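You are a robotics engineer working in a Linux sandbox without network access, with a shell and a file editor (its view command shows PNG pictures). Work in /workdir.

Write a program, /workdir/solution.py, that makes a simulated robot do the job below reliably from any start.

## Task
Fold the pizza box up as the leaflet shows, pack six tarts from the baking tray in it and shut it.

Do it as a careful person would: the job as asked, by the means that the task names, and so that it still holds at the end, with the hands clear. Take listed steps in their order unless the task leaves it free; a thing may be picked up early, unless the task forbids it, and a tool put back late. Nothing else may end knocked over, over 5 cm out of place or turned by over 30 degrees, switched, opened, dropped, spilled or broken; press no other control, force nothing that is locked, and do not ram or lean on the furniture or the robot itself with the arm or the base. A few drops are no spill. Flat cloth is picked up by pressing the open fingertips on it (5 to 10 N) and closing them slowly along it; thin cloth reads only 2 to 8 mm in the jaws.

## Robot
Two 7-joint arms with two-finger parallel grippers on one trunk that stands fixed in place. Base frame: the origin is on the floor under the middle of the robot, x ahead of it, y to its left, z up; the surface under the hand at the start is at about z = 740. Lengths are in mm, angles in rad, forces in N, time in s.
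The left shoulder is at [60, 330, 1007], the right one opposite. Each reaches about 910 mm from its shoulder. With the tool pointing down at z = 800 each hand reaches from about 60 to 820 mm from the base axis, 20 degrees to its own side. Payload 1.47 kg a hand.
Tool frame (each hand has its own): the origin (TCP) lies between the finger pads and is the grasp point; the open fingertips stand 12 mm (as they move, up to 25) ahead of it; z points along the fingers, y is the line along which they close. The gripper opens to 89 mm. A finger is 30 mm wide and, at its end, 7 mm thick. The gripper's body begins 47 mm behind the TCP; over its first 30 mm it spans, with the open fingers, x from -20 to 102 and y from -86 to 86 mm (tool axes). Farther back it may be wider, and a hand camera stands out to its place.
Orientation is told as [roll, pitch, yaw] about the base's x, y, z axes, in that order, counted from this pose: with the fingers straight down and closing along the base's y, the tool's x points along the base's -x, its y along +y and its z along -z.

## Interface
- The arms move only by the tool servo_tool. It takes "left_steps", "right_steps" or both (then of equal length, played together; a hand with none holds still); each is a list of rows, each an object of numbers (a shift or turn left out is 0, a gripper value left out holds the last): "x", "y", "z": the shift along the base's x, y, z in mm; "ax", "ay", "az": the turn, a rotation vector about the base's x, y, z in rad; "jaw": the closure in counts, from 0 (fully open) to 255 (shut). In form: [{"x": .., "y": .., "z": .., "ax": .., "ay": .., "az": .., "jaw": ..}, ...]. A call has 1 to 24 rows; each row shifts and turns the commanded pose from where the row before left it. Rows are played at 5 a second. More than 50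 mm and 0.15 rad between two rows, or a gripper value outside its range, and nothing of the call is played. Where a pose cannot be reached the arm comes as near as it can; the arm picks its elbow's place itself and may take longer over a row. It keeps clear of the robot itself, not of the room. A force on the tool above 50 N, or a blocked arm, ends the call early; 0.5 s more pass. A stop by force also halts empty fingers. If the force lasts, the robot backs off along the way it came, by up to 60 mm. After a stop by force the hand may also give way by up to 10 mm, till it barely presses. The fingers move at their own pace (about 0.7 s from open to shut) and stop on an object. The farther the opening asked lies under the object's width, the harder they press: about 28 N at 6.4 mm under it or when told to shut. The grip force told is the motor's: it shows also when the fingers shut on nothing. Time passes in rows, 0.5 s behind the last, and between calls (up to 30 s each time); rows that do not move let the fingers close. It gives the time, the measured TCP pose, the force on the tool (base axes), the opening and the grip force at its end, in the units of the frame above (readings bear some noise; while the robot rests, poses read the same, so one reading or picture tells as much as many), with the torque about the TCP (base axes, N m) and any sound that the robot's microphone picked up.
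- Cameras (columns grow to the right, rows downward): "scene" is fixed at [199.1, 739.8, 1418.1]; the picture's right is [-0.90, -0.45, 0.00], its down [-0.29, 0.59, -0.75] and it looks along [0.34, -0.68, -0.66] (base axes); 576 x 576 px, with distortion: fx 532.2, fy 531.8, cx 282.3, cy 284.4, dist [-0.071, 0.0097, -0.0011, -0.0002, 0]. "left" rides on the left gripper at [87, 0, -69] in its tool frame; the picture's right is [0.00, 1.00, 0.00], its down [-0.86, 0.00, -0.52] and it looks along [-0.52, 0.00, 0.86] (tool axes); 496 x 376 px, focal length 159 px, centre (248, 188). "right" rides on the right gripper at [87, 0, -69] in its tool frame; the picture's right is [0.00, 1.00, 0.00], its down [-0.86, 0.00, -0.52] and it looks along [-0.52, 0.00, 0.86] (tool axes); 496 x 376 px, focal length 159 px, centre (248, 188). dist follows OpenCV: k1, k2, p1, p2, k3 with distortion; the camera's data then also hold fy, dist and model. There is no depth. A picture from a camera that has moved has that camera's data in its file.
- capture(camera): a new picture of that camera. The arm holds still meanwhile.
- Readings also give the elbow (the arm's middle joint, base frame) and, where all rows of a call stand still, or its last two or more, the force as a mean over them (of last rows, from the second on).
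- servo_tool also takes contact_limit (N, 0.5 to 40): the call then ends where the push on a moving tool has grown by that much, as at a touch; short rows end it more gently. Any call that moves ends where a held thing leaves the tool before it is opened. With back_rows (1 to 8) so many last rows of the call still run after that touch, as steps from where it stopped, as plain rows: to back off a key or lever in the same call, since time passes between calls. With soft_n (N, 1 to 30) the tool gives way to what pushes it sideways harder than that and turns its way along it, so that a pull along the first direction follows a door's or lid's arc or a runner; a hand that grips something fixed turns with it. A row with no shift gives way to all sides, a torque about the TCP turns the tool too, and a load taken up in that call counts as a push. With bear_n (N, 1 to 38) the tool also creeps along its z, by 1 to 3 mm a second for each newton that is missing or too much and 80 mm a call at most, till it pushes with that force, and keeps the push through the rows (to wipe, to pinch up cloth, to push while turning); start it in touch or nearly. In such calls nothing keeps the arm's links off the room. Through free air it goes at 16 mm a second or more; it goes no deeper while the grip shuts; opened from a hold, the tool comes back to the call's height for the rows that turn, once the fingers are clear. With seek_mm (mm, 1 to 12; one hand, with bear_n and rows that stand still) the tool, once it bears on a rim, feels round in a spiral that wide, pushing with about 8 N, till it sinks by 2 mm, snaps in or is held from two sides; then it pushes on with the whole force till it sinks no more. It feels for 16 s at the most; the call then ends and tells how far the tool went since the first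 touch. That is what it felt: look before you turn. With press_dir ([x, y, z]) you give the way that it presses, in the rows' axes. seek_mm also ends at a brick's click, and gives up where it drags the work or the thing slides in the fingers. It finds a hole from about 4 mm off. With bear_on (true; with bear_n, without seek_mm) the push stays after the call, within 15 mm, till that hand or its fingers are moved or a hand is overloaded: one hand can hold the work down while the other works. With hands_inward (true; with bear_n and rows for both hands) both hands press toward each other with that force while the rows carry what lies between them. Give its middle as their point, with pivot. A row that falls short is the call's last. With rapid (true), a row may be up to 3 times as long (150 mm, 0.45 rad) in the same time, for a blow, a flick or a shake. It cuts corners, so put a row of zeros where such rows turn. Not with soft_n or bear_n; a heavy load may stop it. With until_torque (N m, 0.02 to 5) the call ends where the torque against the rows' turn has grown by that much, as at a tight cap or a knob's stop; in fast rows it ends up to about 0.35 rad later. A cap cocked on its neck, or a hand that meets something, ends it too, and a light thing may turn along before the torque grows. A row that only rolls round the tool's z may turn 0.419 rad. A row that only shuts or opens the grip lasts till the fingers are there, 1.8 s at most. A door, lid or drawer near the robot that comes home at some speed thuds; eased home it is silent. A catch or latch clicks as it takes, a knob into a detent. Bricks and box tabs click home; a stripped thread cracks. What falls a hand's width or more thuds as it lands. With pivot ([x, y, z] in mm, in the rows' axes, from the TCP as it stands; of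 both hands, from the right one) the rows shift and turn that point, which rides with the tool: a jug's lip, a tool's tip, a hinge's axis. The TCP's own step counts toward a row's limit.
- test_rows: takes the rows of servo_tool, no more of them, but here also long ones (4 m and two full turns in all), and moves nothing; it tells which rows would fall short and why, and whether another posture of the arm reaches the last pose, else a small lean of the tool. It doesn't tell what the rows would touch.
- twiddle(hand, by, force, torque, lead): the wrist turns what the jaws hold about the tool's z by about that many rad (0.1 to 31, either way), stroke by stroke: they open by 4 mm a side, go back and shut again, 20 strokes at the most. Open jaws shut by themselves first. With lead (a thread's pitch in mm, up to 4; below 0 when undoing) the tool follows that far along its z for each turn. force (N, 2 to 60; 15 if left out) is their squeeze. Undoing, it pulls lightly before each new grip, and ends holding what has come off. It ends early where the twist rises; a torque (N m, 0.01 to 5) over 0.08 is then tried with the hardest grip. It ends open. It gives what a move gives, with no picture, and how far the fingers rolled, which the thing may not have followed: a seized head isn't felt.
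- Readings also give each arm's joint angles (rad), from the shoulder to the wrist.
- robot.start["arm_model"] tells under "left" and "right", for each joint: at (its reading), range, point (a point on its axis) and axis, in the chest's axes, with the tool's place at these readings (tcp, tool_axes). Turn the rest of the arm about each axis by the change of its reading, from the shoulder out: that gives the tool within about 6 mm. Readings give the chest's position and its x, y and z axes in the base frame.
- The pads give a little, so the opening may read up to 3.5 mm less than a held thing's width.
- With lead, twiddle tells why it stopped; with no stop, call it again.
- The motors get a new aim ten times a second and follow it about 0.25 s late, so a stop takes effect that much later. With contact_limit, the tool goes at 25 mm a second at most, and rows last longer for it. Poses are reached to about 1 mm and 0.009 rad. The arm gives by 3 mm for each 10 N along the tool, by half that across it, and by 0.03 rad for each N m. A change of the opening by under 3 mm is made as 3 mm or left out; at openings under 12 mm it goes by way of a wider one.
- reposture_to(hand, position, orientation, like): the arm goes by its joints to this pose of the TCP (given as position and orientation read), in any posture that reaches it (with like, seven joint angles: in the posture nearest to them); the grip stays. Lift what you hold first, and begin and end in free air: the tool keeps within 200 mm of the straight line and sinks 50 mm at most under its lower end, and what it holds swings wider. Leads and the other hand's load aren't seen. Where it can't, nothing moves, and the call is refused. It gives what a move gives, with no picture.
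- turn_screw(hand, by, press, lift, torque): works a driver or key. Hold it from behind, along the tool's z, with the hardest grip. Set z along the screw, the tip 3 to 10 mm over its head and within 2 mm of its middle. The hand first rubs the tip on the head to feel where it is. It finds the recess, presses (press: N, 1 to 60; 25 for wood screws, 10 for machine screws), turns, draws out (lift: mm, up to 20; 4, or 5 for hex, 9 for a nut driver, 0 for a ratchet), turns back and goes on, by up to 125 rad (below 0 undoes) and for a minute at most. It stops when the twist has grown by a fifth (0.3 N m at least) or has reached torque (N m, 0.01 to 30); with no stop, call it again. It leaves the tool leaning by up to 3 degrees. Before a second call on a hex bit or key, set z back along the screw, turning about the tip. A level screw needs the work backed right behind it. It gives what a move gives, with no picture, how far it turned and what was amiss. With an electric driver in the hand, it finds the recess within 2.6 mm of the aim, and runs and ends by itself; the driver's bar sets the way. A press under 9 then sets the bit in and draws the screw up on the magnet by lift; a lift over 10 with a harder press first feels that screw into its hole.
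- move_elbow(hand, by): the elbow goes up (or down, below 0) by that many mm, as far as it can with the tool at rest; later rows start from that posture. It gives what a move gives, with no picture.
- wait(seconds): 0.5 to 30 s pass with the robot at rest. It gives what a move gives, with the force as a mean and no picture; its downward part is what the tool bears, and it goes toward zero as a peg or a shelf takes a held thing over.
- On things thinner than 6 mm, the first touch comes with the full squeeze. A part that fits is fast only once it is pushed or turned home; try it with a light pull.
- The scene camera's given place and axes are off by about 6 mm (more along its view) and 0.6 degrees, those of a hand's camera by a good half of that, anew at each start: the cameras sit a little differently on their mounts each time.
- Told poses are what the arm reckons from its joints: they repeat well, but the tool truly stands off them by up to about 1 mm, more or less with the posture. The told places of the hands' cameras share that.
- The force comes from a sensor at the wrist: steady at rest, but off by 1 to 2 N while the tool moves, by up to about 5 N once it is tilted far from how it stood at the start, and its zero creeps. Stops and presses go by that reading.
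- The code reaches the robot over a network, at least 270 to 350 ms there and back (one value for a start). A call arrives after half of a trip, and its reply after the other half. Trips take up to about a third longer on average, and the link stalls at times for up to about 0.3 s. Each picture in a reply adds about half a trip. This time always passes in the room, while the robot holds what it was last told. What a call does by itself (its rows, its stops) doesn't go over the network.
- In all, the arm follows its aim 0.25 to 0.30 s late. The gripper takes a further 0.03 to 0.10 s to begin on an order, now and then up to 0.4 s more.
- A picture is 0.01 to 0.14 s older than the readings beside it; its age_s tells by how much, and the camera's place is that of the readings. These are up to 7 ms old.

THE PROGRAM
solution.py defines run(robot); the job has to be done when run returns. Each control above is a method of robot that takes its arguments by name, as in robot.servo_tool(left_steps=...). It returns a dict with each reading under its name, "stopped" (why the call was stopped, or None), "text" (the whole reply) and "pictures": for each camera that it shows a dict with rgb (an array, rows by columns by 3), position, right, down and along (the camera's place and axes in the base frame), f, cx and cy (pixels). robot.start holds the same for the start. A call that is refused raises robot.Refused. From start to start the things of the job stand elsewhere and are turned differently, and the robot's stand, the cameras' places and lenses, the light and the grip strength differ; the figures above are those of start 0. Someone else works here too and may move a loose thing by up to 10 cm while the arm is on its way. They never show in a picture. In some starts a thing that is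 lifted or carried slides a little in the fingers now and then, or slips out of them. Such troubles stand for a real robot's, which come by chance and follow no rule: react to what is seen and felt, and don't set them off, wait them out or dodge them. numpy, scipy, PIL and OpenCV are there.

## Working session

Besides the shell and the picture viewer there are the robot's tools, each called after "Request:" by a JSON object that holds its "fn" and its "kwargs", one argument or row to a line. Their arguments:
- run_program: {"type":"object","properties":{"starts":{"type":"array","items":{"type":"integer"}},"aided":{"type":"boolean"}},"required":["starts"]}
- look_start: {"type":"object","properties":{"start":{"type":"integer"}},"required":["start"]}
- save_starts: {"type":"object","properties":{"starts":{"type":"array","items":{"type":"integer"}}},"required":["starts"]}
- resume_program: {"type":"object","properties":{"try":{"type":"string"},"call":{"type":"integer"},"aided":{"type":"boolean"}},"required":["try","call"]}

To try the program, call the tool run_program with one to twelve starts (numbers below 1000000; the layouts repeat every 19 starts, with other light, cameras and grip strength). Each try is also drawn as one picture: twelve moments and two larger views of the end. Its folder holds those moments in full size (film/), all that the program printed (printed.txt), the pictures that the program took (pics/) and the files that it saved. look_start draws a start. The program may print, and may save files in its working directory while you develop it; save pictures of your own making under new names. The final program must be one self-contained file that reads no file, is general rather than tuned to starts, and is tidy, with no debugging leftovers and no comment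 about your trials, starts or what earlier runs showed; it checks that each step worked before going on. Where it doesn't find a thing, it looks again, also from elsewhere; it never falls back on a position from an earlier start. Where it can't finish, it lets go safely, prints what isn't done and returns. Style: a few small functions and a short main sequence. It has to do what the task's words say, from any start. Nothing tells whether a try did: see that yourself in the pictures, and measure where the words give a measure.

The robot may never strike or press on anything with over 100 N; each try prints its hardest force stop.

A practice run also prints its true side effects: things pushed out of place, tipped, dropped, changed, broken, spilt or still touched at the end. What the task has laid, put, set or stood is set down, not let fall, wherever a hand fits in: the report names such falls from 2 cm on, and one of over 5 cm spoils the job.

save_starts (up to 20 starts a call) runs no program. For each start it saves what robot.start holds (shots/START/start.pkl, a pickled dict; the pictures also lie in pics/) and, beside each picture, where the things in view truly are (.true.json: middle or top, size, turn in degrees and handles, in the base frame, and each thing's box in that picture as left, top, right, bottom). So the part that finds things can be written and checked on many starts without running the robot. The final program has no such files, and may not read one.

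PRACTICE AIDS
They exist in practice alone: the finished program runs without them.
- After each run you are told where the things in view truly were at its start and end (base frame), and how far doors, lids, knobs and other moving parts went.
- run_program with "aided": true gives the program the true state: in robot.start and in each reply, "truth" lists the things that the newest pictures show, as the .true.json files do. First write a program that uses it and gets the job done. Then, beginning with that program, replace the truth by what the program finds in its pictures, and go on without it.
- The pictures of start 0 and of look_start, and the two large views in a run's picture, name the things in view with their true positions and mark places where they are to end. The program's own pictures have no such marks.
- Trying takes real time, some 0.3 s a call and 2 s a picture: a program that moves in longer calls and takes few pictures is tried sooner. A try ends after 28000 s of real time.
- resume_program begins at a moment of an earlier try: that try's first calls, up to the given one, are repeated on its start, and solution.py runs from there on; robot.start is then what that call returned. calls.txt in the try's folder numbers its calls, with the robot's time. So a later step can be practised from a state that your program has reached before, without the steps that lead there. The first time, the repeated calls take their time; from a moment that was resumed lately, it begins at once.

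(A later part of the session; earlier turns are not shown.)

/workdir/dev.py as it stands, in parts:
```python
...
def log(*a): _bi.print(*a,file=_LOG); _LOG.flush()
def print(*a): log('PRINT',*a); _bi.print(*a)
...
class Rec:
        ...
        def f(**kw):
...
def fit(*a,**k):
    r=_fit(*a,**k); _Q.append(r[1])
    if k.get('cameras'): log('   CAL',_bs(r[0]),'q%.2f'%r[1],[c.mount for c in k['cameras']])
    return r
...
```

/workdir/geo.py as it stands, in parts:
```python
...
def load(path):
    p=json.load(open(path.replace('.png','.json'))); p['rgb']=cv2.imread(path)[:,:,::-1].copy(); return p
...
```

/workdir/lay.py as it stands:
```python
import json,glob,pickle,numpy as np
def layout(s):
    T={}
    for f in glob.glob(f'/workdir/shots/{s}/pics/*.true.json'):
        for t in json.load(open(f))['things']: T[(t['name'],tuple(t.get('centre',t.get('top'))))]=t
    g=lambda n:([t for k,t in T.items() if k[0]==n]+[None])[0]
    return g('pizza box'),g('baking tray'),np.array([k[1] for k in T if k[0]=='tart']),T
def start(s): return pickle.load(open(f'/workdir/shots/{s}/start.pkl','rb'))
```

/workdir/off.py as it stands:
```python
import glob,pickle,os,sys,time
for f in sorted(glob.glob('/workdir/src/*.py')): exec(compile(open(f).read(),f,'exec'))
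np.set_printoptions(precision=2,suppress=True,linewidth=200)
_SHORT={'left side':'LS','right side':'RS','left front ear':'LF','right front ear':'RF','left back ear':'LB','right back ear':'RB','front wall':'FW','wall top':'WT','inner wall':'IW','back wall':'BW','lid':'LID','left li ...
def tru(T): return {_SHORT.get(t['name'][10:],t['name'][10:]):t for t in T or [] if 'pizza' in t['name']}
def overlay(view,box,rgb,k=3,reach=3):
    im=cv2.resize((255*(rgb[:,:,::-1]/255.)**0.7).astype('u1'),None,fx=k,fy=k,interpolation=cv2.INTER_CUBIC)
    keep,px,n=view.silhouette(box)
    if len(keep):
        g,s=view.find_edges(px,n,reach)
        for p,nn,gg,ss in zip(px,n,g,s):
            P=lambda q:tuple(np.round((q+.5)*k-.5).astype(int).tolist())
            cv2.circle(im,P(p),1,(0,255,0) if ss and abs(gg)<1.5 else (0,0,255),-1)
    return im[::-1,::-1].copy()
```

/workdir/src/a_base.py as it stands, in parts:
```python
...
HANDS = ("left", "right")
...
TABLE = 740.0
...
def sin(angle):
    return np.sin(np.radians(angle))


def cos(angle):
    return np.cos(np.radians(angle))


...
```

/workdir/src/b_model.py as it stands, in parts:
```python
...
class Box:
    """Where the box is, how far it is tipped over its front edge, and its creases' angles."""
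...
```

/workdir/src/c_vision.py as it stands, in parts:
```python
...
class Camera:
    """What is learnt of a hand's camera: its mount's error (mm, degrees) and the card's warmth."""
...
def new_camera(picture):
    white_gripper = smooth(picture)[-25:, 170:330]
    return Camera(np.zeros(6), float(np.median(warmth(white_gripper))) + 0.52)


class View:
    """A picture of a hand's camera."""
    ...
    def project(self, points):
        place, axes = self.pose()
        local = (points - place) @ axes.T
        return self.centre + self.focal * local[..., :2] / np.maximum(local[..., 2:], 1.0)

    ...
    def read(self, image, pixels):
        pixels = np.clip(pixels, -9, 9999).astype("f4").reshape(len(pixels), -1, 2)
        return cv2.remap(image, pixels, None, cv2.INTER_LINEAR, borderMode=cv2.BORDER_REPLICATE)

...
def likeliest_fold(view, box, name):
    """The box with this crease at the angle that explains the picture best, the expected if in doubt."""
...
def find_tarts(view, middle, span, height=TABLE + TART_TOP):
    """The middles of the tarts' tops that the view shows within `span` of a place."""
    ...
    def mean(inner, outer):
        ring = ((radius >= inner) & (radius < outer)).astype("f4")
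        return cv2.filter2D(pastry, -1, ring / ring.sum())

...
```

```bash
cd /workdir && ./lg - | awk '/STEP 1/,/STEP 2/' | grep -E 'S=|MEAS'; ./lg - | awk '/STEP 3/,/STEP 4/' | tail -26;  ./lg - | awk '/STEP 5/,0'
```

```text
   MEAS left 450.8,170.7,y-14.2  err 0.8 0.7 -0.2  q0.88
   MEAS left 450.6,170.9,y-14.2  err 0.6 0.9 -0.2  q0.86
38  L 315,204,800 F[-14.8  6.2 10.6] w9.2   LS=52 box=451,170,741,y-15,t0
39  L 291,210,767 F[-0.1 0.3 0.1] w9.2 R 450,113,770 F[ 0.9 -0.2 33.2] w8.8   LS=23
40  L 384,242,783 F[-11.5 -1.8 19.4] w5.9   LB=-30 LF=-30 LS=148 box=453,171,741,y-16,t0
41 wait   LB=-59 LF=-59 LS=155
42  L 336,255,856 F[0.3 0.2 0. ] w8.8   LB=-32 LF=-32 LS=92
   MEAS left 453.8,171.7,y-15.8  err 0.8 0.7 0.2 ('side', -1)=89 q0.74
48  L 587,134,798 F[15.2 -3.2 8. ] w8.5   RS=48 box=451,171,741,y-15,t0
49  L 611,126,768 F[0.3 0.2 0.3] w8.8 R 450,114,769 F[ 0.6 -0.5 33.3] w7.9   RS=21
50  L 548,198,786 F[ 4.1 -4.6 16.4] w9.2   RB=-8 RF=-8 RS=139 box=450,172,741,y-15,t0
51 wait   RB=-28 RF=-28 RS=146
52  L 595,188,852 F[0.3 0.1 0. ] w8.8   RB=-13 RF=-13 RS=87
   MEAS left 450.3,172.9,y-14.6  err 0.3 0.9 0.4 ('side', 1)=84 q0.75
105  R 428,110,825 F[ 0.2 -2.  2.3] w0.0   FW=83 IW=8 LF=106 LS=77
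106  R 431,117,820 F[-0.1 -2.3 3.7] w0.0   FW=91 LF=116 LS=80 RF=99
107  R 431,118,817 F[-2.1 -3.6 6.8] w0.0   IW=14 LF=113 LS=83
108  R 423,94,814 F[0.2 0.4 4.4] w56.3   IW=10 LF=108 WT=72
109  R 423,96,805 F[0.7 0. 4.2] w56.3   LF=96 LS=88 RS=89 WT=84
110  R 424,97,799 F[0.5 0.2 4. ] w54.4   LF=94 LS=90 RF=96 RS=91 WT=93
111  R 425,101,795 F[1.1 1. 5.4] w49.7   IW=13 LF=92 RF=94 WT=98
112  R 426,104,791 F[0.1 0.4 6.9] w43.6   IW=21 LF=90
113  R 425,101,787 F[-0.2 0.1 4.9] w38.3 stopped in row 2 (right hand): the held thing left the tool; the comma  IW=35 RF=92
114  L 460,205,769 F[ 3.4 7.2 34.4] w8.5 R 425,102,782 F[0.2 0.5 6.9] w38.9   IW=42
115  R 424,100,774 F[0.9 0.5 1.3] w34.0 stopped in row 2 (right hand): the held thing left the tool; the comma  IW=48 box=453,182,741,y-19,t0
116  L 459,205,770 F[ 0.8 9. 36.5] w7.9 R 424,99,773 F[0.5 2.2 1. ] w34.0   RF=90
117  R 424,97,770 F[-1.  0.9 4.3] w27.5   IW=57 box=453,181,741,y-19,t0
118  R 425,97,767 F[-1.2 -1.4 4.8] w28.4   
119  R 424,96,767 F[-1.8 -1.7 1. ] w25.9   FW=89 IW=60
120  R 423,93,768 F[-1. -2.4 -0.2] w20.9   IW=83 RS=89 WT=82
121  R 422,91,768 F[-2.1 -1.9 -0.2] w15.7   IW=99 WT=73
122  R 421,88,768 F[-3.7 -6.2 4. ] w9.2   IW=109 WT=71
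123  R 422,91,769 F[-0.1 -0.2 0. ] w28.4   IW=101 WT=78
124  R 422,91,843 F[-0.2 -0.4 -0.3] w28.4   
125  R 423,93,816 F[-0.2 -0.1 -0.2] w0.0   
126  R 423,92,810 F[ 3.2 4.5 24.4] w0.0  click, click IW=88 WT=91
127  R 423,92,838 F[ 0.  0. -0.1] w0.0   
128  R 380,92,889 F[ 0.1 -0.3 0.4] w10.1   
129  L 459,204,899 F[-0.1 -0.2 0. ] w7.6   
=== STEP 4 raise the back wall call 129
=== STEP 5 fold the wings and the flap call 160
161  R 535,159,778 F[-0.1 0.1 0.5] w9.5   box=463,226,742,y45,t0
162  L 343,289,1009 F[ 0. -0.1 0. ] w9.2   
163 cap left   
   MEAS left 465.2,227.9,y45.7  err 2.2 1.9 0.7 back=31 q0.83
164  L 399,536,938 F[-0.5 0.1 0.2] w70.4   
165  L 383,505,841 F[-0.2 0.2 0. ] w70.4   
166  L 383,506,841 F[ 0.2 -1.2 0.2] w3.2   box=462,226,742,y45,t0
167  L 413,471,870 F[ 0.5 -2.  1.2] w3.2 R 534,159,778 F[-0.1 1.8 0.3] w9.5   LID=3 RW=132 box=482,242,742,y30,t0
168  L 411,474,863 F[ 1.2 -3. -0.2] w3.2 R 533,159,778 F[-0.8 2.7 -0.1] w9.5   RW=144 box=483,244,742,y29,t0
169 wait   box=484,244,742,y29,t0
170  L 421,475,882 F[ 0.6 -2.9 -0.8] w2.9 R 534,159,778 F[-0.6 2.6 -0.2] w9.5   RW=85 box=475,237,742,y36,t0
171  L 420,476,882 F[0.1 0.3 0. ] w30.1   LID=-1 box=474,237,742,y36,t0
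172  L 439,459,979 F[ 0.  0.1 -0.1] w30.1   box=474,236,742,y36,t0
173  L 367,319,1008 F[ 0.2 -0.2 0.3] w7.9   box=474,237,742,y36,t0
174 cap left   
   MEAS left 476.5,238.1,y36.6  err 2.5 1.1 0.6 back=28 ('wing', 1)=81 q0.86
175  R 534,158,778 F[-0.4 -0.3 -0.2] w9.5   box=550,256,742,y-10,t0
176  L 535,391,1008 F[ 0.1 -0.3 0.1] w7.9   
177 cap left   
   MEAS left 552.0,255.7,y-9.9  err 2.0 -0.3 0.1 back=29 q0.87
178  L 433,567,944 F[-0.2 -0.2 -0.1] w70.0   
179  L 461,547,845 F[ 0.3 -0.4 0.3] w70.0   
180  L 460,547,846 F[ 0.7 -1.9 0.5] w3.2   box=549,256,742,y-10,t0
181  L 493,513,876 F[-1.2 -1.6 -0.7] w3.2 R 534,159,779 F[0.9 1.3 0.1] w9.5   LW=135 box=537,258,742,y-3,t0
182  L 495,516,870 F[-2.3 -1.3 -0.3] w3.2 R 534,159,779 F[1.4 1.5 1.4] w9.5   LW=146 box=536,257,743,y-3,t1
183 wait   box=536,257,743,y-2,t1
184  L 471,510,888 F[ 0.4 -2. -0.7] w2.9 R 533,159,778 F[-0.1 2.1 0.6] w9.5   LW=86 box=541,258,742,y-6,t0
185  L 471,511,888 F[ 0.4 -0.5 0. ] w30.1   box=542,257,742,y-6,t0
186  L 464,507,988 F[ 0.1 -0.3 -0.1] w30.1   
187  L 515,390,1010 F[0.2 0. 0.2] w7.9   
188 cap left   
   MEAS left 544.1,256.9,y-5.2  err 2.1 -0.1 0.8 back=28 ('wing', -1)=81 q0.86
189  R 534,158,778 F[ 0.1 -0.5 0.3] w9.5   box=492,247,742,y24,t0
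190  L 402,350,1010 F[ 0.3 -0.3 0. ] w7.9   
191 cap left   
   MEAS left 494.1,248.7,y24.7  err 2.1 1.7 0.7 back=28 q0.86
192  L 338,586,997 F[ 0.2 -0.2 0. ] w70.0   
193  L 350,559,889 F[ 0. -0.4 0.2] w70.0   
194  L 351,559,890 F[-0.1 -0.5 0.1] w2.9   box=492,248,742,y24,t0
195  L 382,492,890 F[-0.1 -1.8 -0.5] w3.2 R 534,159,779 F[0. 1.8 0.4] w9.5   FL=115 box=491,248,742,y24,t0
196 wait   box=492,248,742,y24,t0
197  L 367,524,910 F[ 0.2 -1.6 -0.9] w3.2 R 534,159,779 F[-0.4 1.3 0.1] w9.5   FL=61 box=491,248,742,y24,t0
198  L 367,525,910 F[ 0.3 -0.3 0. ] w30.1   box=492,248,742,y24,t0
199  L 368,521,1010 F[ 0.5 -0.2 0.1] w30.1   
200  L 402,350,1010 F[ 0.3 -0.2 0.2] w7.9   
201 cap left   
   MEAS left 494.3,248.5,y24.7  err 2.3 0.5 0.7 back=28 flap=55 q0.83
=== STEP 6 pack the tarts call 201
202  R 448,-45,779 F[-0.2 0.  0.2] w9.5   box=447,52,742,y0,t0
203  L 399,354,1040 F[ 0.2 -0.1 0.1] w7.9   box=447,53,742,y0,t0
204  R 448,-45,779 F[ 0.1 0. -0.1] w40.3   box=447,52,741,y0,t0
205  R 448,-45,858 F[-0.4 -0.4 -0.4] w40.3   
206  R 409,-57,1010 F[ 0.2 -0.1 -0.1] w8.8   
207 cap right   
   MEAS right 448.9,51.7,y0.0  err 1.9 -0.3 0.0  q0.93
208  R 466,-120,849 F[-0.2 0.  0. ] w70.0   
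209 cap right   
210  R 494,-119,769 F[0. 0. 0.2] w70.0   
211  R 494,-119,769 F[-0.2 -0.6 1.4] w47.2   
212 cap right   
213  R 505,91,800 F[-0.2 0.1 -0.5] w46.8   BW=32
214 cap right   
215  R 505,91,769 F[-0.1 -0.2 -0.7] w46.8   
216  R 505,91,769 F[-0.3 -0.1 0.1] w59.6   
217  R 505,90,860 F[-0.2 0. -0.4] w59.6   
218  R 409,-59,1010 F[ 0.  0.1 -0.4] w9.2   
219 cap right   
   MEAS right 448.9,51.9,y0.0  err 1.9 -0.1 0.0  q0.91
220  R 465,-202,850 F[-0.3 -0.2 -0.1] w70.4   
221 cap right   
222  R 492,-203,769 F[ 0. -0.2 0.1] w70.4   
223  R 491,-203,769 F[-0.3 -0.4 0.5] w47.5 stopped in row 4 (right hand): the held thing left the tool; the comma  
224  L 399,353,1039 F[ 0.4 -0.3 0.1] w7.9 R 492,-201,770 F[-0.2 -0.1 0.4] w46.8   
225 cap right   
226  R 393,92,800 F[-0.5 0.1 -0.7] w46.8   
227 cap right   
228  R 393,92,769 F[-0.2 -0.1 0.8] w46.8   
229  R 393,91,769 F[ 0.  0. -0.2] w60.5   
230  R 393,91,860 F[-0.1 -0.3 -0.2] w60.5   
231  R 409,-58,1010 F[ 0.1 -0.3 0. ] w9.5   
232 cap right   
   MEAS right 448.9,52.0,y-0.0  err 1.9 -0.0 -0.0  q0.94
233  R 548,-121,850 F[-0.2 -0.2 -0.2] w69.7   
234 cap right   
235  R 578,-121,770 F[-0.2 0.  0.1] w69.7   
236  R 578,-121,771 F[-0.1 0. -0.1] w45.5   
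237 cap right   
238  R 448,92,801 F[ 0.2 -0.3 0.3] w45.5   
239 cap right   
240  R 449,92,769 F[ 0.  0.2 -0.1] w45.5   
241  R 449,92,770 F[ 0.1 -0.1 0. ] w59.6   
242  R 448,91,860 F[-0.1 -0.3 -0.1] w59.6   
243  R 408,-58,1010 F[ 0.1 -0.3 0. ] w8.8   
244 cap right   
   MEAS right 449.1,51.7,y0.0  err 2.1 -0.3 0.0  q0.90
245  R 631,-122,851 F[ 0. -0.3 -0.1] w70.0   
246 cap right   
247  R 662,-123,770 F[-0.2 -0.4 -0.1] w70.0   
248  R 662,-122,771 F[ 0. -0.6 1.3] w46.8   
249 cap right   
250  R 504,16,801 F[ 0.  0. -0.3] w46.8   
251 cap right   
252  R 504,16,770 F[ 0.1 0.1 -0.4] w46.8   
253  R 504,16,770 F[-0.3 -0.3 -0.1] w59.6   
254  R 504,16,861 F[ 0. -0.2 -0.1] w59.6   
255  R 408,-58,1010 F[-0.1 -0.2 -0.2] w7.9   
256 cap right   
   MEAS right 449.1,52.2,y0.1  err 2.1 0.2 0.1  q0.89
257  R 546,-203,851 F[ 0.1 -0.1 0.1] w70.4   
258 cap right   
259  R 574,-203,771 F[ 0.  0.1 -0.2] w70.4   
260  R 574,-203,772 F[-0.3 -0.5 1.6] w45.2   
261 cap right   
262  R 391,18,801 F[ 0.1 -0.1 -0.4] w45.2   
263 cap right   
264  R 391,17,771 F[ 0. -0.1 0.3] w45.2   
265  R 391,17,771 F[-0.2 0.1 -0.1] w59.9   
266  R 391,16,861 F[ 0.4 -0.2 -0.4] w59.9   
267  R 407,-57,1011 F[-0.2 -0.3 -0.3] w7.6   
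268 cap right   
   MEAS right 449.0,51.8,y-0.0  err 2.0 -0.2 -0.0  q0.91
269  R 626,-204,851 F[-0.4 0.2 -0.4] w70.0   
270 cap right   
271  R 658,-206,771 F[-0.2 -0.4 0.1] w70.0   
272  R 658,-204,772 F[-0.3 0.3 2.1] w47.2   
273 cap right   
274  R 447,16,802 F[ 0.1 -0.2 -0.7] w46.8   
275 cap right   
276  R 448,17,771 F[-0.3 -0.2 0.3] w46.8   
277  R 448,16,771 F[-0.2 -0.1 -0.5] w59.6   
278  R 447,16,862 F[ 0.1 0.2 -0.2] w59.6   
=== STEP 7 shut the lid call 278
279  R 407,-57,1011 F[-0.2 0.1 -0.6] w9.2   
280 cap right   
   MEAS right 449.1,51.8,y0.1  err 2.1 -0.2 0.1  q0.89
281  R 448,-59,818 F[-0.1 -0.4 0.1] w0.0   
282  R 447,-60,807 F[-2.2 -1.3 7.1] w0.0   box=447,53,741,y0,t0
283  R 447,-60,807 F[1.3 0.9 9.6] w0.0   
284  L 449,372,844 F[ 0.4 -0.1 0.3] w0.0   box=447,52,741,y0,t0
285  L 449,90,879 F[1.1 0.4 1.4] w0.0   LID=47
286  L 449,92,852 F[0.4 0.1 1.3] w0.0   LID=59 RW=87
287  L 449,130,827 F[-0.5 0.2 1.7] w84.8   BW=90
288  L 449,127,820 F[0.6 0.1 1.8] w84.8   LID=64
289  R 447,-106,822 F[-0.1 -0.6 0.1] w0.0   LB=90 RB=90
290  L 449,122,806 F[-0.5 0.7 1.4] w84.8 R 448,-76,863 F[-0.1 -0.6 0.3] w59.9   LID=74
291  R 449,-19,850 F[-0.2 -4.1 0.4] w60.8   BW=86 FL=110 LID=78 box=447,53,741,y0,t0
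292  L 449,122,804 F[-0.9 2.7 3.5] w85.7 R 449,-21,843 F[ 0. -3.1 0.2] w60.8   LID=80
293  L 449,121,801 F[-0.6 3.1 4.8] w86.0 R 449,-23,836 F[ 0.1 -3.1 -0.6] w60.8   FL=108 LID=82
294  L 449,121,798 F[-0.7 2.5 7.6] w86.4 R 449,-25,832 F[ 0.1 -2.8 -1.7] w60.8   FL=103
295  R 449,-49,838 F[ 0. -0.5 0.3] w59.9 stopped in row 4 (left hand): the held thing left the tool; the comman  BW=88 FL=91 LID=85 box=447,52,741,y0,t0
296  L 449,120,795 F[0.7 0.8 2.8] w84.8 R 449,-71,850 F[-0.1 -0.3 0.1] w59.9   
297  L 449,120,786 F[ 0.5 -0.2 3. ] w85.1   FL=86 LID=94
298 wait   
299  L 448,126,889 F[0.5 0. 0. ] w84.4   
300  R 448,-141,926 F[-0.1 -0.2 -0.1] w59.9   LW=88
301  L 409,181,1010 F[ 0.3 -0.3 0.1] w8.5   
302 cap left   
   MEAS left 450.1,51.9,y-0.1  err 3.1 -0.1 -0.1 lid=87 q0.92
=== DONE 302 {'box': '447,52,741,y0,t0', 'LS': 90, 'LB': 90, 'LF': 90, 'RS': 89, 'RB': 90, 'RF': 90, 'IW': 90, 'WT': 91, 'FW': 89, 'BW': 88, 'LID': 94, 'RW': 87, 'LW': 88, 'FL
```

```bash
cd /workdir && ls runs/058_start0/pics | tr '\n' ' '; ./mont 058 4 0.95 "-27:-11"
```

```text
034_right.json 034_right.png 036_left.json 036_left.png 043_left.json 043_left.png 057_left.json 057_left.png 070_left.json 070_left.png 078_left.json 078_left.png 086_left.json 086_left.png 094_right.json 094_right.png 102_right.json 102_right.png 109_right.json 109_right.png 162_right.json 162_right.png 169_left.json 169_left.png 193_left.json 193_left.png 196_left.json 196_left.png 209_left.json 209_left.png 212_left.json 212_left.png 225_left.json 225_left.png 228_left.json 228_left.png 239_left.json 239_left.png 246_right.json 246_right.png 248_right.json 248_right.png 251_right.json 251_right.png 253_right.json 253_right.png 258_right.json 258_right.png 260_right.json 260_right.png 265_right.json 265_right.png 267_right.json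 267_right.png 272_right.json 272_right.png 274_right.json 274_right.png 277_right.json 277_right.png 279_right.json 279_right.png 285_right.json 285_right.png 287_right.json 287_right.png 290_right.json 290_right.png 292_right.json 292_right.png 297_right.json 297_right.png 299_right.json 299_right.png 303_right.json 303_right.png 305_right.json 305_right.png 310_right.json 310_right.png 312_right.json 312_right.png 315_right.json 315_right.png 317_right.json 317_right.png 323_right.json 323_right.png 346_left.json 346_left.png 
```

View /workdir/tmp/a.png

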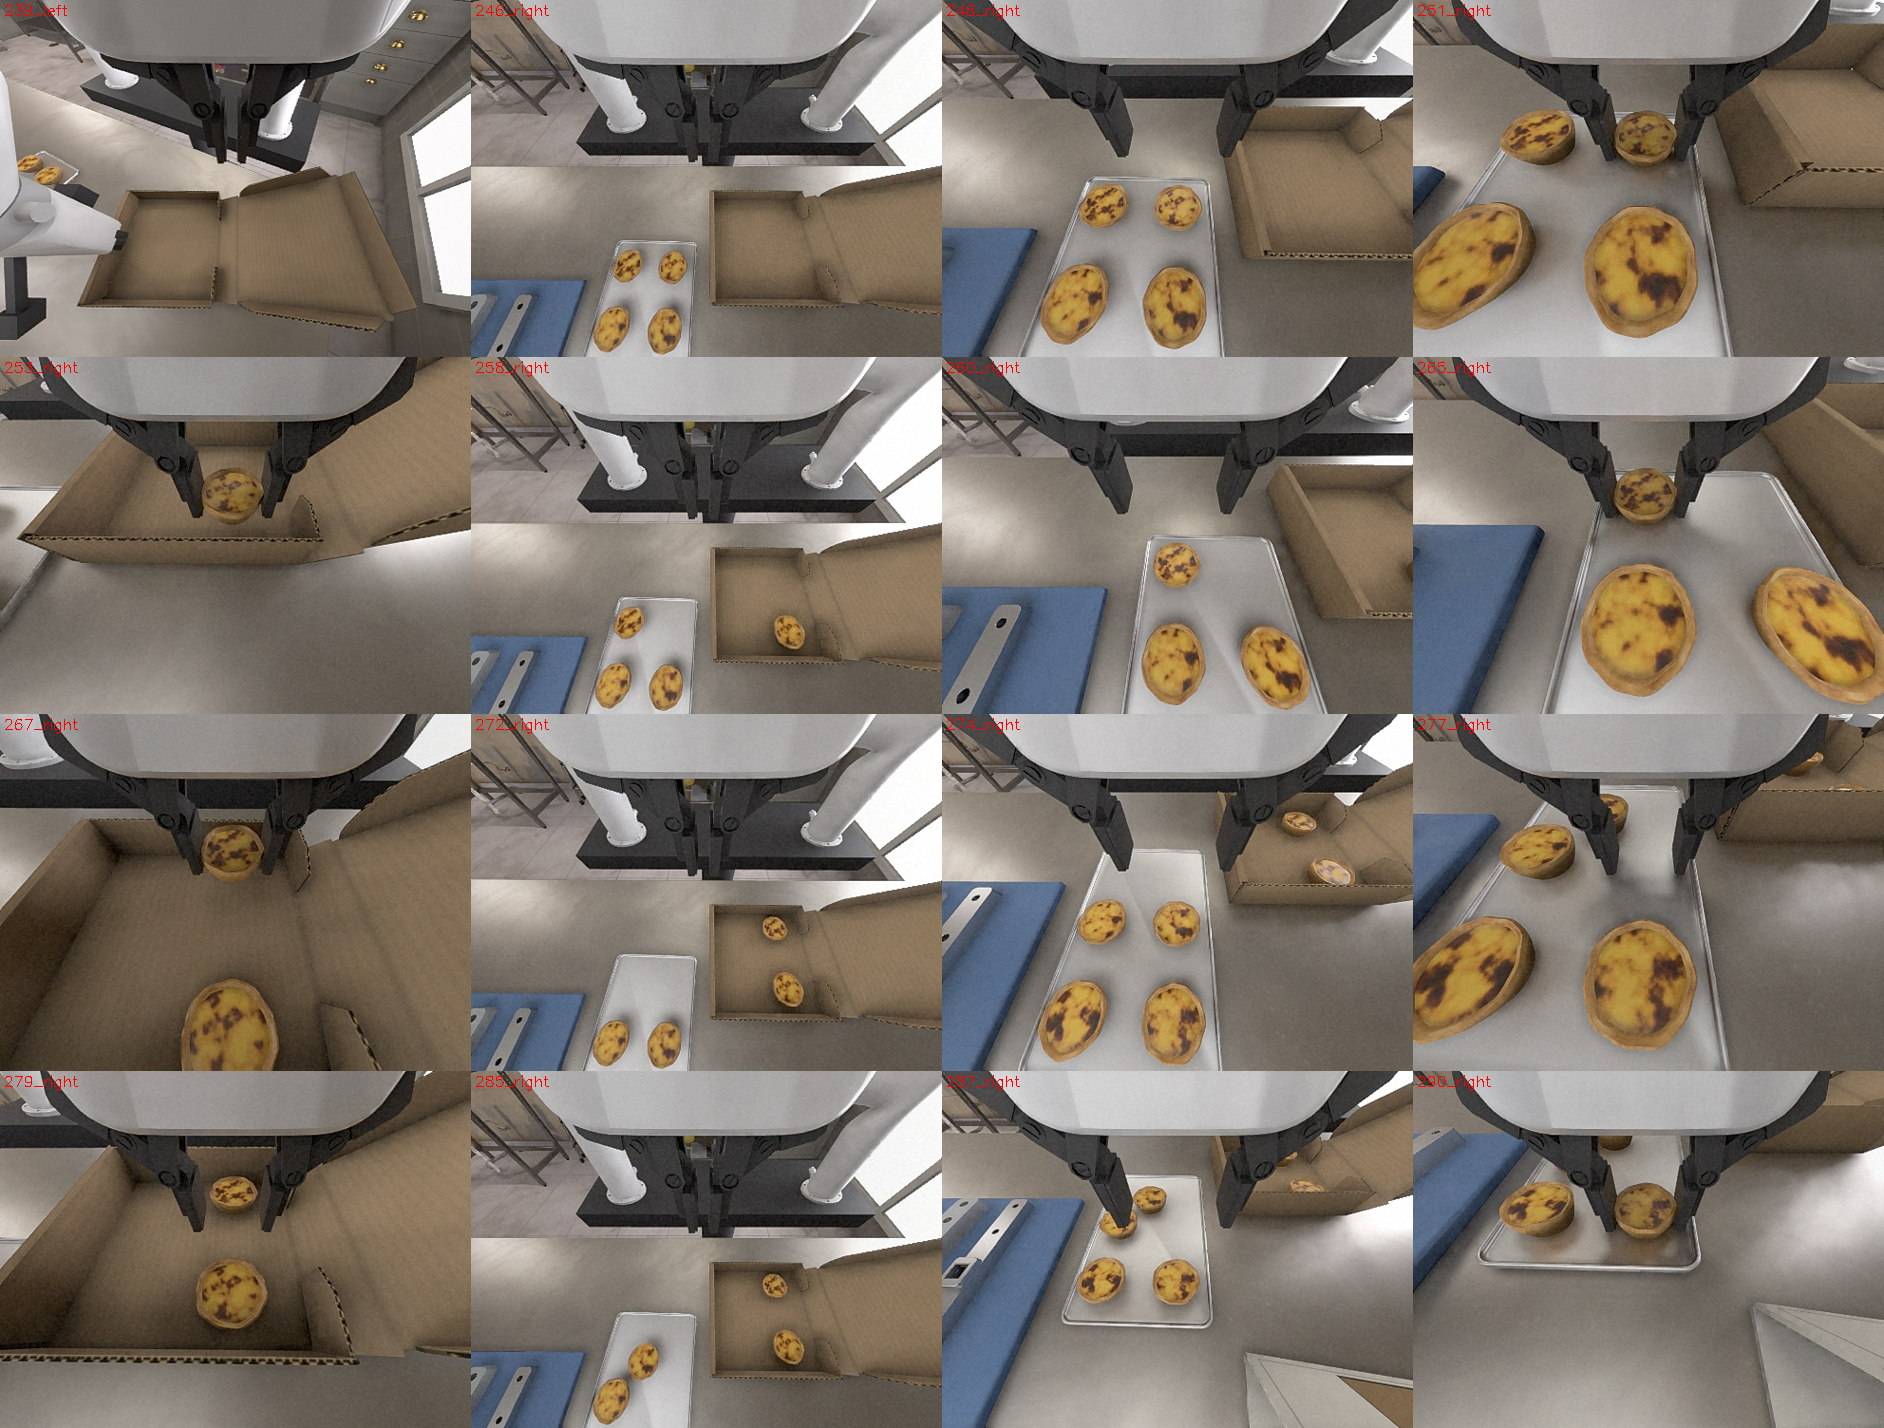

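```bash
cd /workdir && ./lg - | awk '/STEP 2/,/STEP 4/' | head -58
```

```text
=== STEP 2 fold the ears in call 54
55  L 616,262,774 F[0.2 0.2 0.1] w8.8   
56  L 533,235,774 F[0. 1. 0.2] w8.5   RB=151
57 wait   RS=85
58  L 556,276,845 F[ 0.  0. -0.3] w8.8   RB=88
59  L 443,308,890 F[ 0.4 0.4 -0.1] w8.8   
60 cap left   
   MEAS left 452.3,172.5,y-14.2  err 2.3 0.5 0.8 ('ear', 1, 1)=88 q0.70
61  L 350,330,775 F[0.3 0.3 0.1] w8.8   LB=-26 LS=89
62  L 409,267,774 F[ 0.5 0.8 -0.1] w8.5   LB=148
63 wait   
64  L 409,314,844 F[0.1 0.2 0. ] w8.8   LB=87
65  L 445,308,889 F[ 0.  0.3 -0.2] w8.8   
66 cap left   
   MEAS left 452.3,172.4,y-14.2  err 2.3 0.4 0.8 ('ear', -1, 1)=88 q0.63
67  R 449,114,900 F[-0.3 -0.3 -0.3] w7.9   box=449,171,741,y-15,t0
68  R 403,-22,894 F[ 0.  0. -0.2] w7.9   
69  L 459,199,774 F[-0.1 0.2 -0.1] w8.8   
70  L 457,199,770 F[-0.3 -1. 23.9] w8.8   
71  L 457,199,770 F[ 0.9 -1.4 30.3] w8.8   
72  R 386,75,890 F[-0.1 -0.2 -0.1] w7.9   
73 cap right   
   MEAS right 451.2,171.1,y-14.6  err 2.2 0.1 0.4  q0.48
74  R 550,11,774 F[-0.1 -0.1 0. ] w7.9   
75  R 493,76,775 F[-0.6 -0.1 0.1] w7.9   RF=154
76 wait   
77  R 494,28,845 F[ 0.2 -0.2 -0.1] w7.9   RF=90
78  R 384,74,889 F[ 0.2 0.2 -0.3] w7.9   
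79 cap right   
   MEAS right 451.2,171.4,y-15.2  err 2.2 0.4 -0.2 ('ear', 1, -1)=88 q0.45
80  R 285,82,774 F[0. 0.2 0.1] w7.9   LF=-24 LS=83
81  R 362,99,769 F[-11.8 -21.4  3.6] w3.6   LF=94 LS=92 box=457,187,741,y-19,t0
82 wait   
83  R 344,69,844 F[ 0. -0.4 -0.5] w7.9   LF=55 box=455,184,741,y-19,t0
84  R 384,77,890 F[-0.2 0.  0. ] w7.9   box=455,183,741,y-19,t0
85 cap right   
   MEAS right 455.5,183.3,y-19.6  err 0.5 0.3 -0.6 ('ear', -1, -1)=88 q0.62
=== STEP 3 fold and lock the front wall call 85
86  R 385,-13,864 F[ 0.1 -0.3 0. ] w7.9   
87  R 382,-20,769 F[ 0. -0.3 -0.1] w7.9   box=454,183,741,y-19,t0
88  R 383,-21,765 F[-0.5 -0.3 2.7] w7.9   
89  L 460,205,770 F[ 5.  9.3 28.5] w3.2 R 384,-16,765 F[-2.6 -5.5 7.1] w7.6   
90  R 394,13,834 F[-0.4 -4.5 1.4] w7.6   FW=36 IW=11 LS=72 WT=13
91  L 460,205,770 F[ 4.1 5.7 28.8] w2.9 R 382,-24,767 F[-0.2 -0.2 -0.4] w7.9   FW=12 IW=0 LS=75 WT=0 box=454,182,741,y-19,t0
92  R 386,-14,770 F[-0.2 0.2 -0.7] w0.0   
93  R 387,-8,775 F[-1.2 -6.4 0.6] w0.0   
94  R 388,-5,784 F[-2.4 -8.6 1.8] w0.0   FW=15 IW=2 WT=2
95  R 389,-1,794 F[-1.7 -9.3 2.5] w0.0   FW=20 WT=4
96  R 392,7,809 F[-1.7 -9.  4.1] w0.0   FW=24 IW=10 WT=11
97  R 396,17,819 F[-1.6 -8.6 5.9] w0.0   FW=28 IW=14 LS=72 WT=18
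98  R 399,27,826 F[-0.8 -5.5 3.9] w0.0   FW=30 WT=29
99  R 405,42,831 F[-0.7 -3.5 2.1] w0.0   FW=33 LF=59 LS=70 WT=43
100  R 409,56,831 F[-0.4 -2.8 0.7] w0.0   FW=36 LF=62 WT=58
101  R 414,69,828 F[ 0.3 -3.  1.3] w0.0   FW=41 IW=12 LF=67 LS=72 WT=72
102  R 415,76,830 F[-0.8 -2.8 0.5] w0.0   FW=50 IW=10 LF=73
103  R 420,85,830 F[-0.9 -2.6 1.5] w0.0   FW=59 LF=78
104  R 425,99,829 F[-0.3 -2.6 2.1] w0.0   FW=72 LF=93 WT=69
105  R 428,110,825 F[ 0.2 -2.  2.3] w0.0   FW=83 IW=8 LF=106 LS=77
```

```bash
cd /workdir && cat > ov <<'E'
#!/usr/bin/env python3
# ov run_start meas-number... : overlays of measurements
exec(open('/workdir/off.py').read())
run=sorted(glob.glob('/workdir/runs/%s*'%sys.argv[1]))[-1]; ims=[]
for n in map(int,sys.argv[2:]):
    ms=sorted(int(f[-7:-4]) for f in glob.glob(run+'/meas*.pkl')); m=max(k for k in ms if k<n)
    st,hand,cr=pickle.load(open(run+'/meas%03d.pkl'%m,'rb')); pic,T=pickle.load(open(run+'/cap%03d.pkl'%n,'rb'))
    view=View(pic,Camera(*st['cameras'][hand])); box,q=fit([view],Box(*st['box']))
    for c in cr: box=likeliest_fold(view,box,c)
    box,q=fit([view],box,cr,reaches=(8,6,3,3)); T=tru(T)
    print(n,'%.1f %.1f %.1f q%.2f'%(box.x,box.y,box.yaw,q),{k:round(v) for k,v in box.folds.items()},{k:t.get('now',t['centre']) for k,t in T.items()})
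    ims.append(overlay(view,box,pic['rgb'],2))
if len(ims)%2 and len(ims)>1: ims.append(ims[0]*0)
cv2.imwrite('/workdir/tmp/a.png',np.vstack([np.hstack(ims[i:i+2]) for i in range(0,len(ims),2)]))
E
chmod +x ov; ./ov 058 66 73
```

```text
Traceback (most recent call last):
  File "/workdir/./ov", line 11, in <module>
    print(n,'%.1f %.1f %.1f q%.2f'%(box.x,box.y,box.yaw,q),{k:round(v) for k,v in box.folds.items()},{k:t.get('now',t['centre']) for k,t in T.items()})
                                                                                                                    ~^^^^^^^^^^
KeyError: 'centre'
```

View /workdir/tmp/a.png

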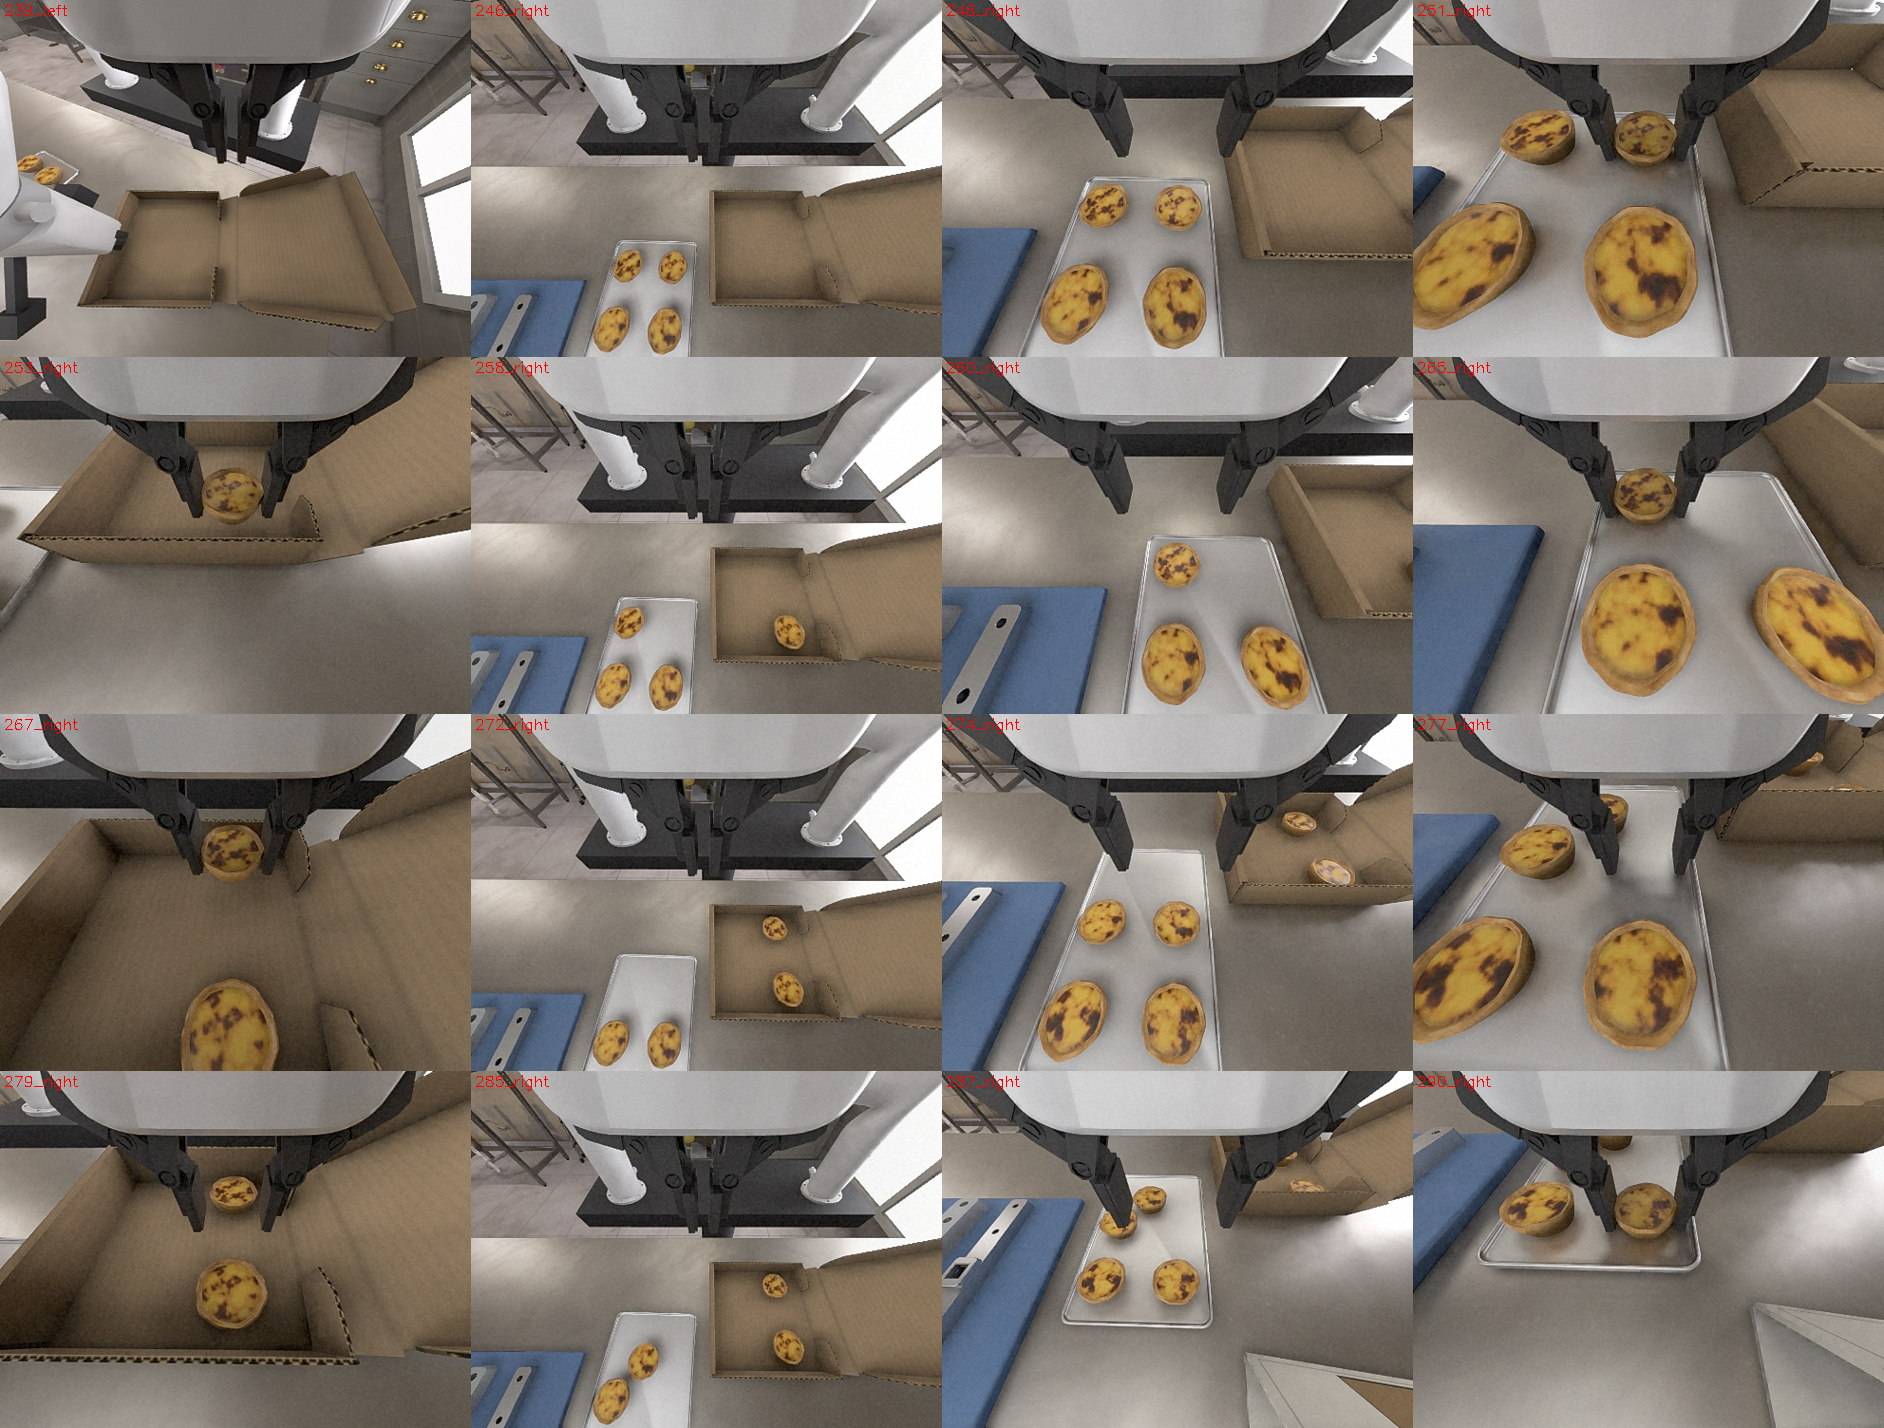

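```bash
cd /workdir && sed -i "s/t.get('now',t\['centre'\])/t.get('now',t.get('centre'))/" ov && ./ov 058 66 73
```

```text
66 452.3 172.4 -14.2 q0.63 {('side', -1): 89, ('ear', -1, -1): -10, ('ear', -1, 1): 88, ('side', 1): 84, ('ear', 1, -1): -10, ('ear', 1, 1): 88} {'box': [450.0, 172.0, 741.0], 'inside': None, 'FW': 0.1, 'WT': -0.0, 'RS': 84.1, 'RF': -12.7, 'LS': 88.8, 'IW': -0.0, 'LB': 86.6, 'LF': -32.3}
73 451.2 171.1 -14.6 q0.48 {('side', -1): 89, ('ear', -1, -1): -10, ('ear', -1, 1): 88, ('side', 1): 84, ('ear', 1, -1): -10, ('ear', 1, 1): 88} {'box': [449.0, 171.0, 741.0], 'inside': None, 'BW': 0.1, 'RB': 88.0, 'LB': 86.6, 'LS': 88.8, 'RS': 84.1, 'LF': -32.3, 'FW': 0.1, 'WT': -0.0}
```

View /workdir/tmp/a.png

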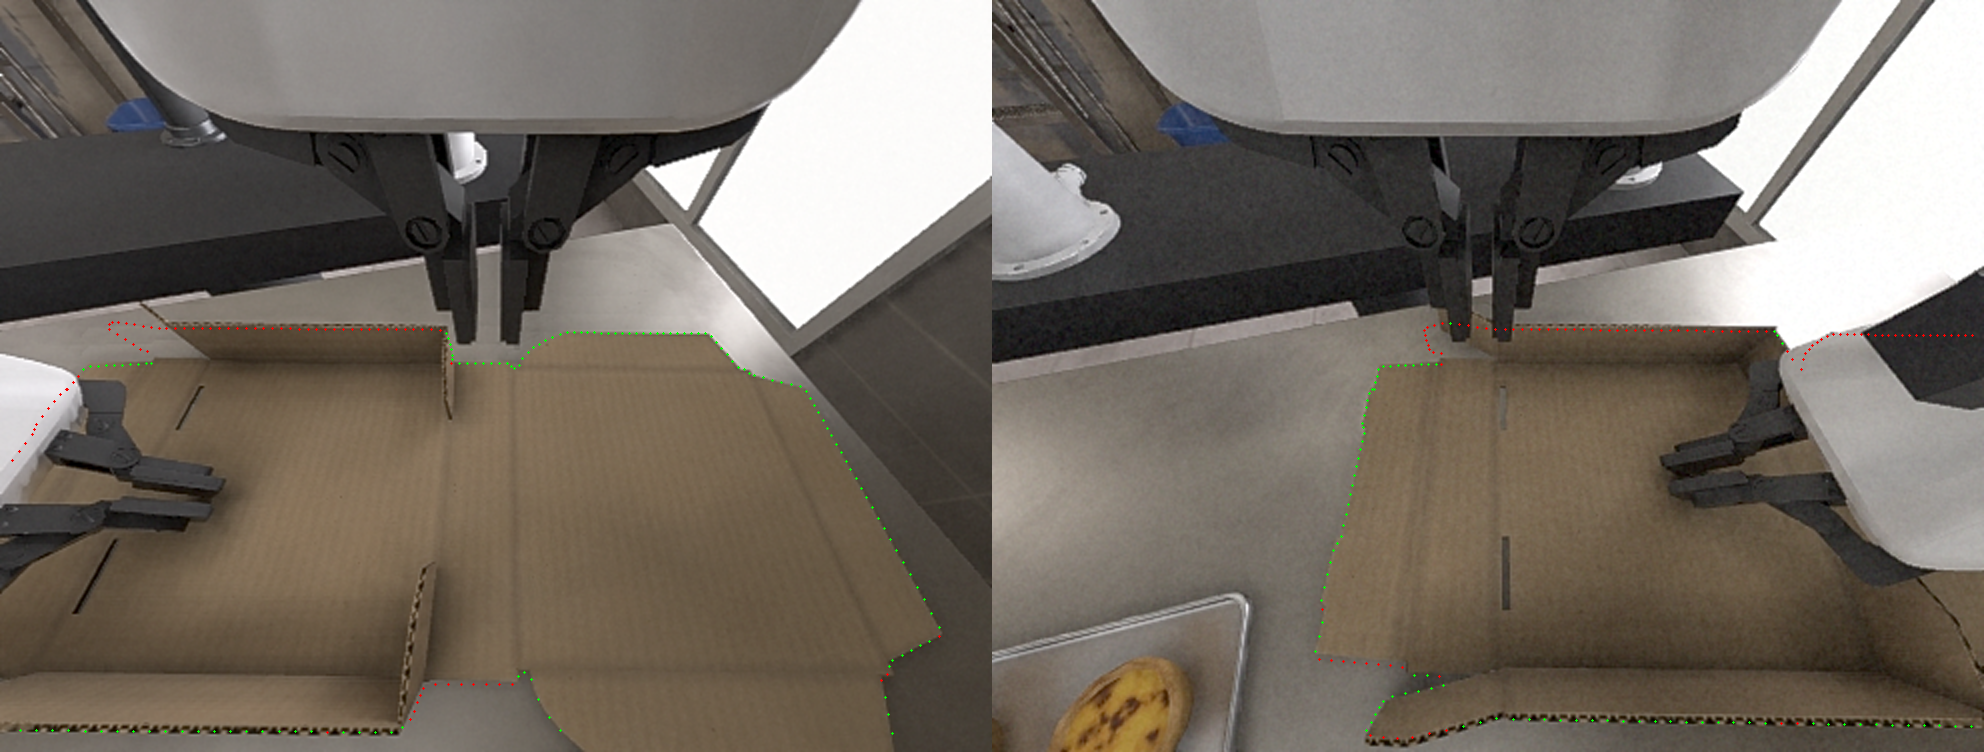

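```bash
cd /workdir && cat > tmp/t1.py <<'E'
exec(open('/workdir/off.py').read()); exec(open('/workdir/lay.py').read())
rows=[]
for s in range(19):
    b,t,ta,T=layout(s); S=start(s)
    for h in HANDS:
        pic=S['pictures'][h]; v=View(pic,new_camera(pic))
        g0=np.median(np.log(v.rgb[-25:,170:330,0]/v.rgb[-25:,170:330,1]))
        for p in find_tarts(v,np.array([600.,-120,TABLE]),350):
            d=np.linalg.norm(ta[:,:2]-p[:2],axis=1).min()
            a=np.linspace(0,6.28,16,endpoint=False)
            ring=lambda r:v.project(p+np.c_[r*np.cos(a),r*np.sin(a),0*a])
            px=np.concatenate([ring(r) for r in (6,14,21)])
            w=v.read(v.warmth,px)[:,0]; rg=v.read(np.log(v.rgb[...,0]/v.rgb[...,1]).astype('f4'),px)[:,0]-g0
            rows.append((d,w.mean(),np.percentile(w,15),rg.mean(),np.mean(v.read(v.warmth,ring(33))>0.17)))
            if d>15: print(s,h,p[:2],np.array(rows[-1]))
r=np.array(rows); g=r[r[:,0]<15]; print(len(g)); print(np.percentile(g,[0,5,50,95,100],axis=0))
E
python3 tmp/t1.py
```

```text
0 right [775.    66.67] [220.43   0.19   0.15   0.28   0.19]
1 left [824.   227.67] [357.89   0.22   0.21   0.29   0.44]
4 left [833.33 108.67] [311.16   0.22   0.19   0.29   0.44]
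4 right [840.33 -50.  ] [186.71   0.19   0.17   0.27   0.19]
4 right [791.33 -66.33] [140.32   0.21   0.16   0.27   0.19]
5 left [840.33  92.33] [155.4    0.21   0.2    0.29   0.31]
7 left [ 707.33 -148.  ] [15.44  0.27  0.2   0.28  0.  ]
7 right [779.67 -82.67] [16.42  0.54  0.34  0.33  0.  ]
8 left [ 917.33 -122.33] [205.39   0.21   0.18   0.28   0.19]
10 left [ 667.67 -199.33] [15.56  0.34  0.27  0.29  0.12]
185
[[ 0.33  0.2   0.07  0.25  0.  ]
 [ 1.2   0.24  0.13  0.27  0.  ]
 [ 4.53  0.42  0.29  0.32  0.  ]
 [12.12  0.81  0.58  0.39  0.06]
 [14.94  0.93  0.74  0.42  0.19]]
```

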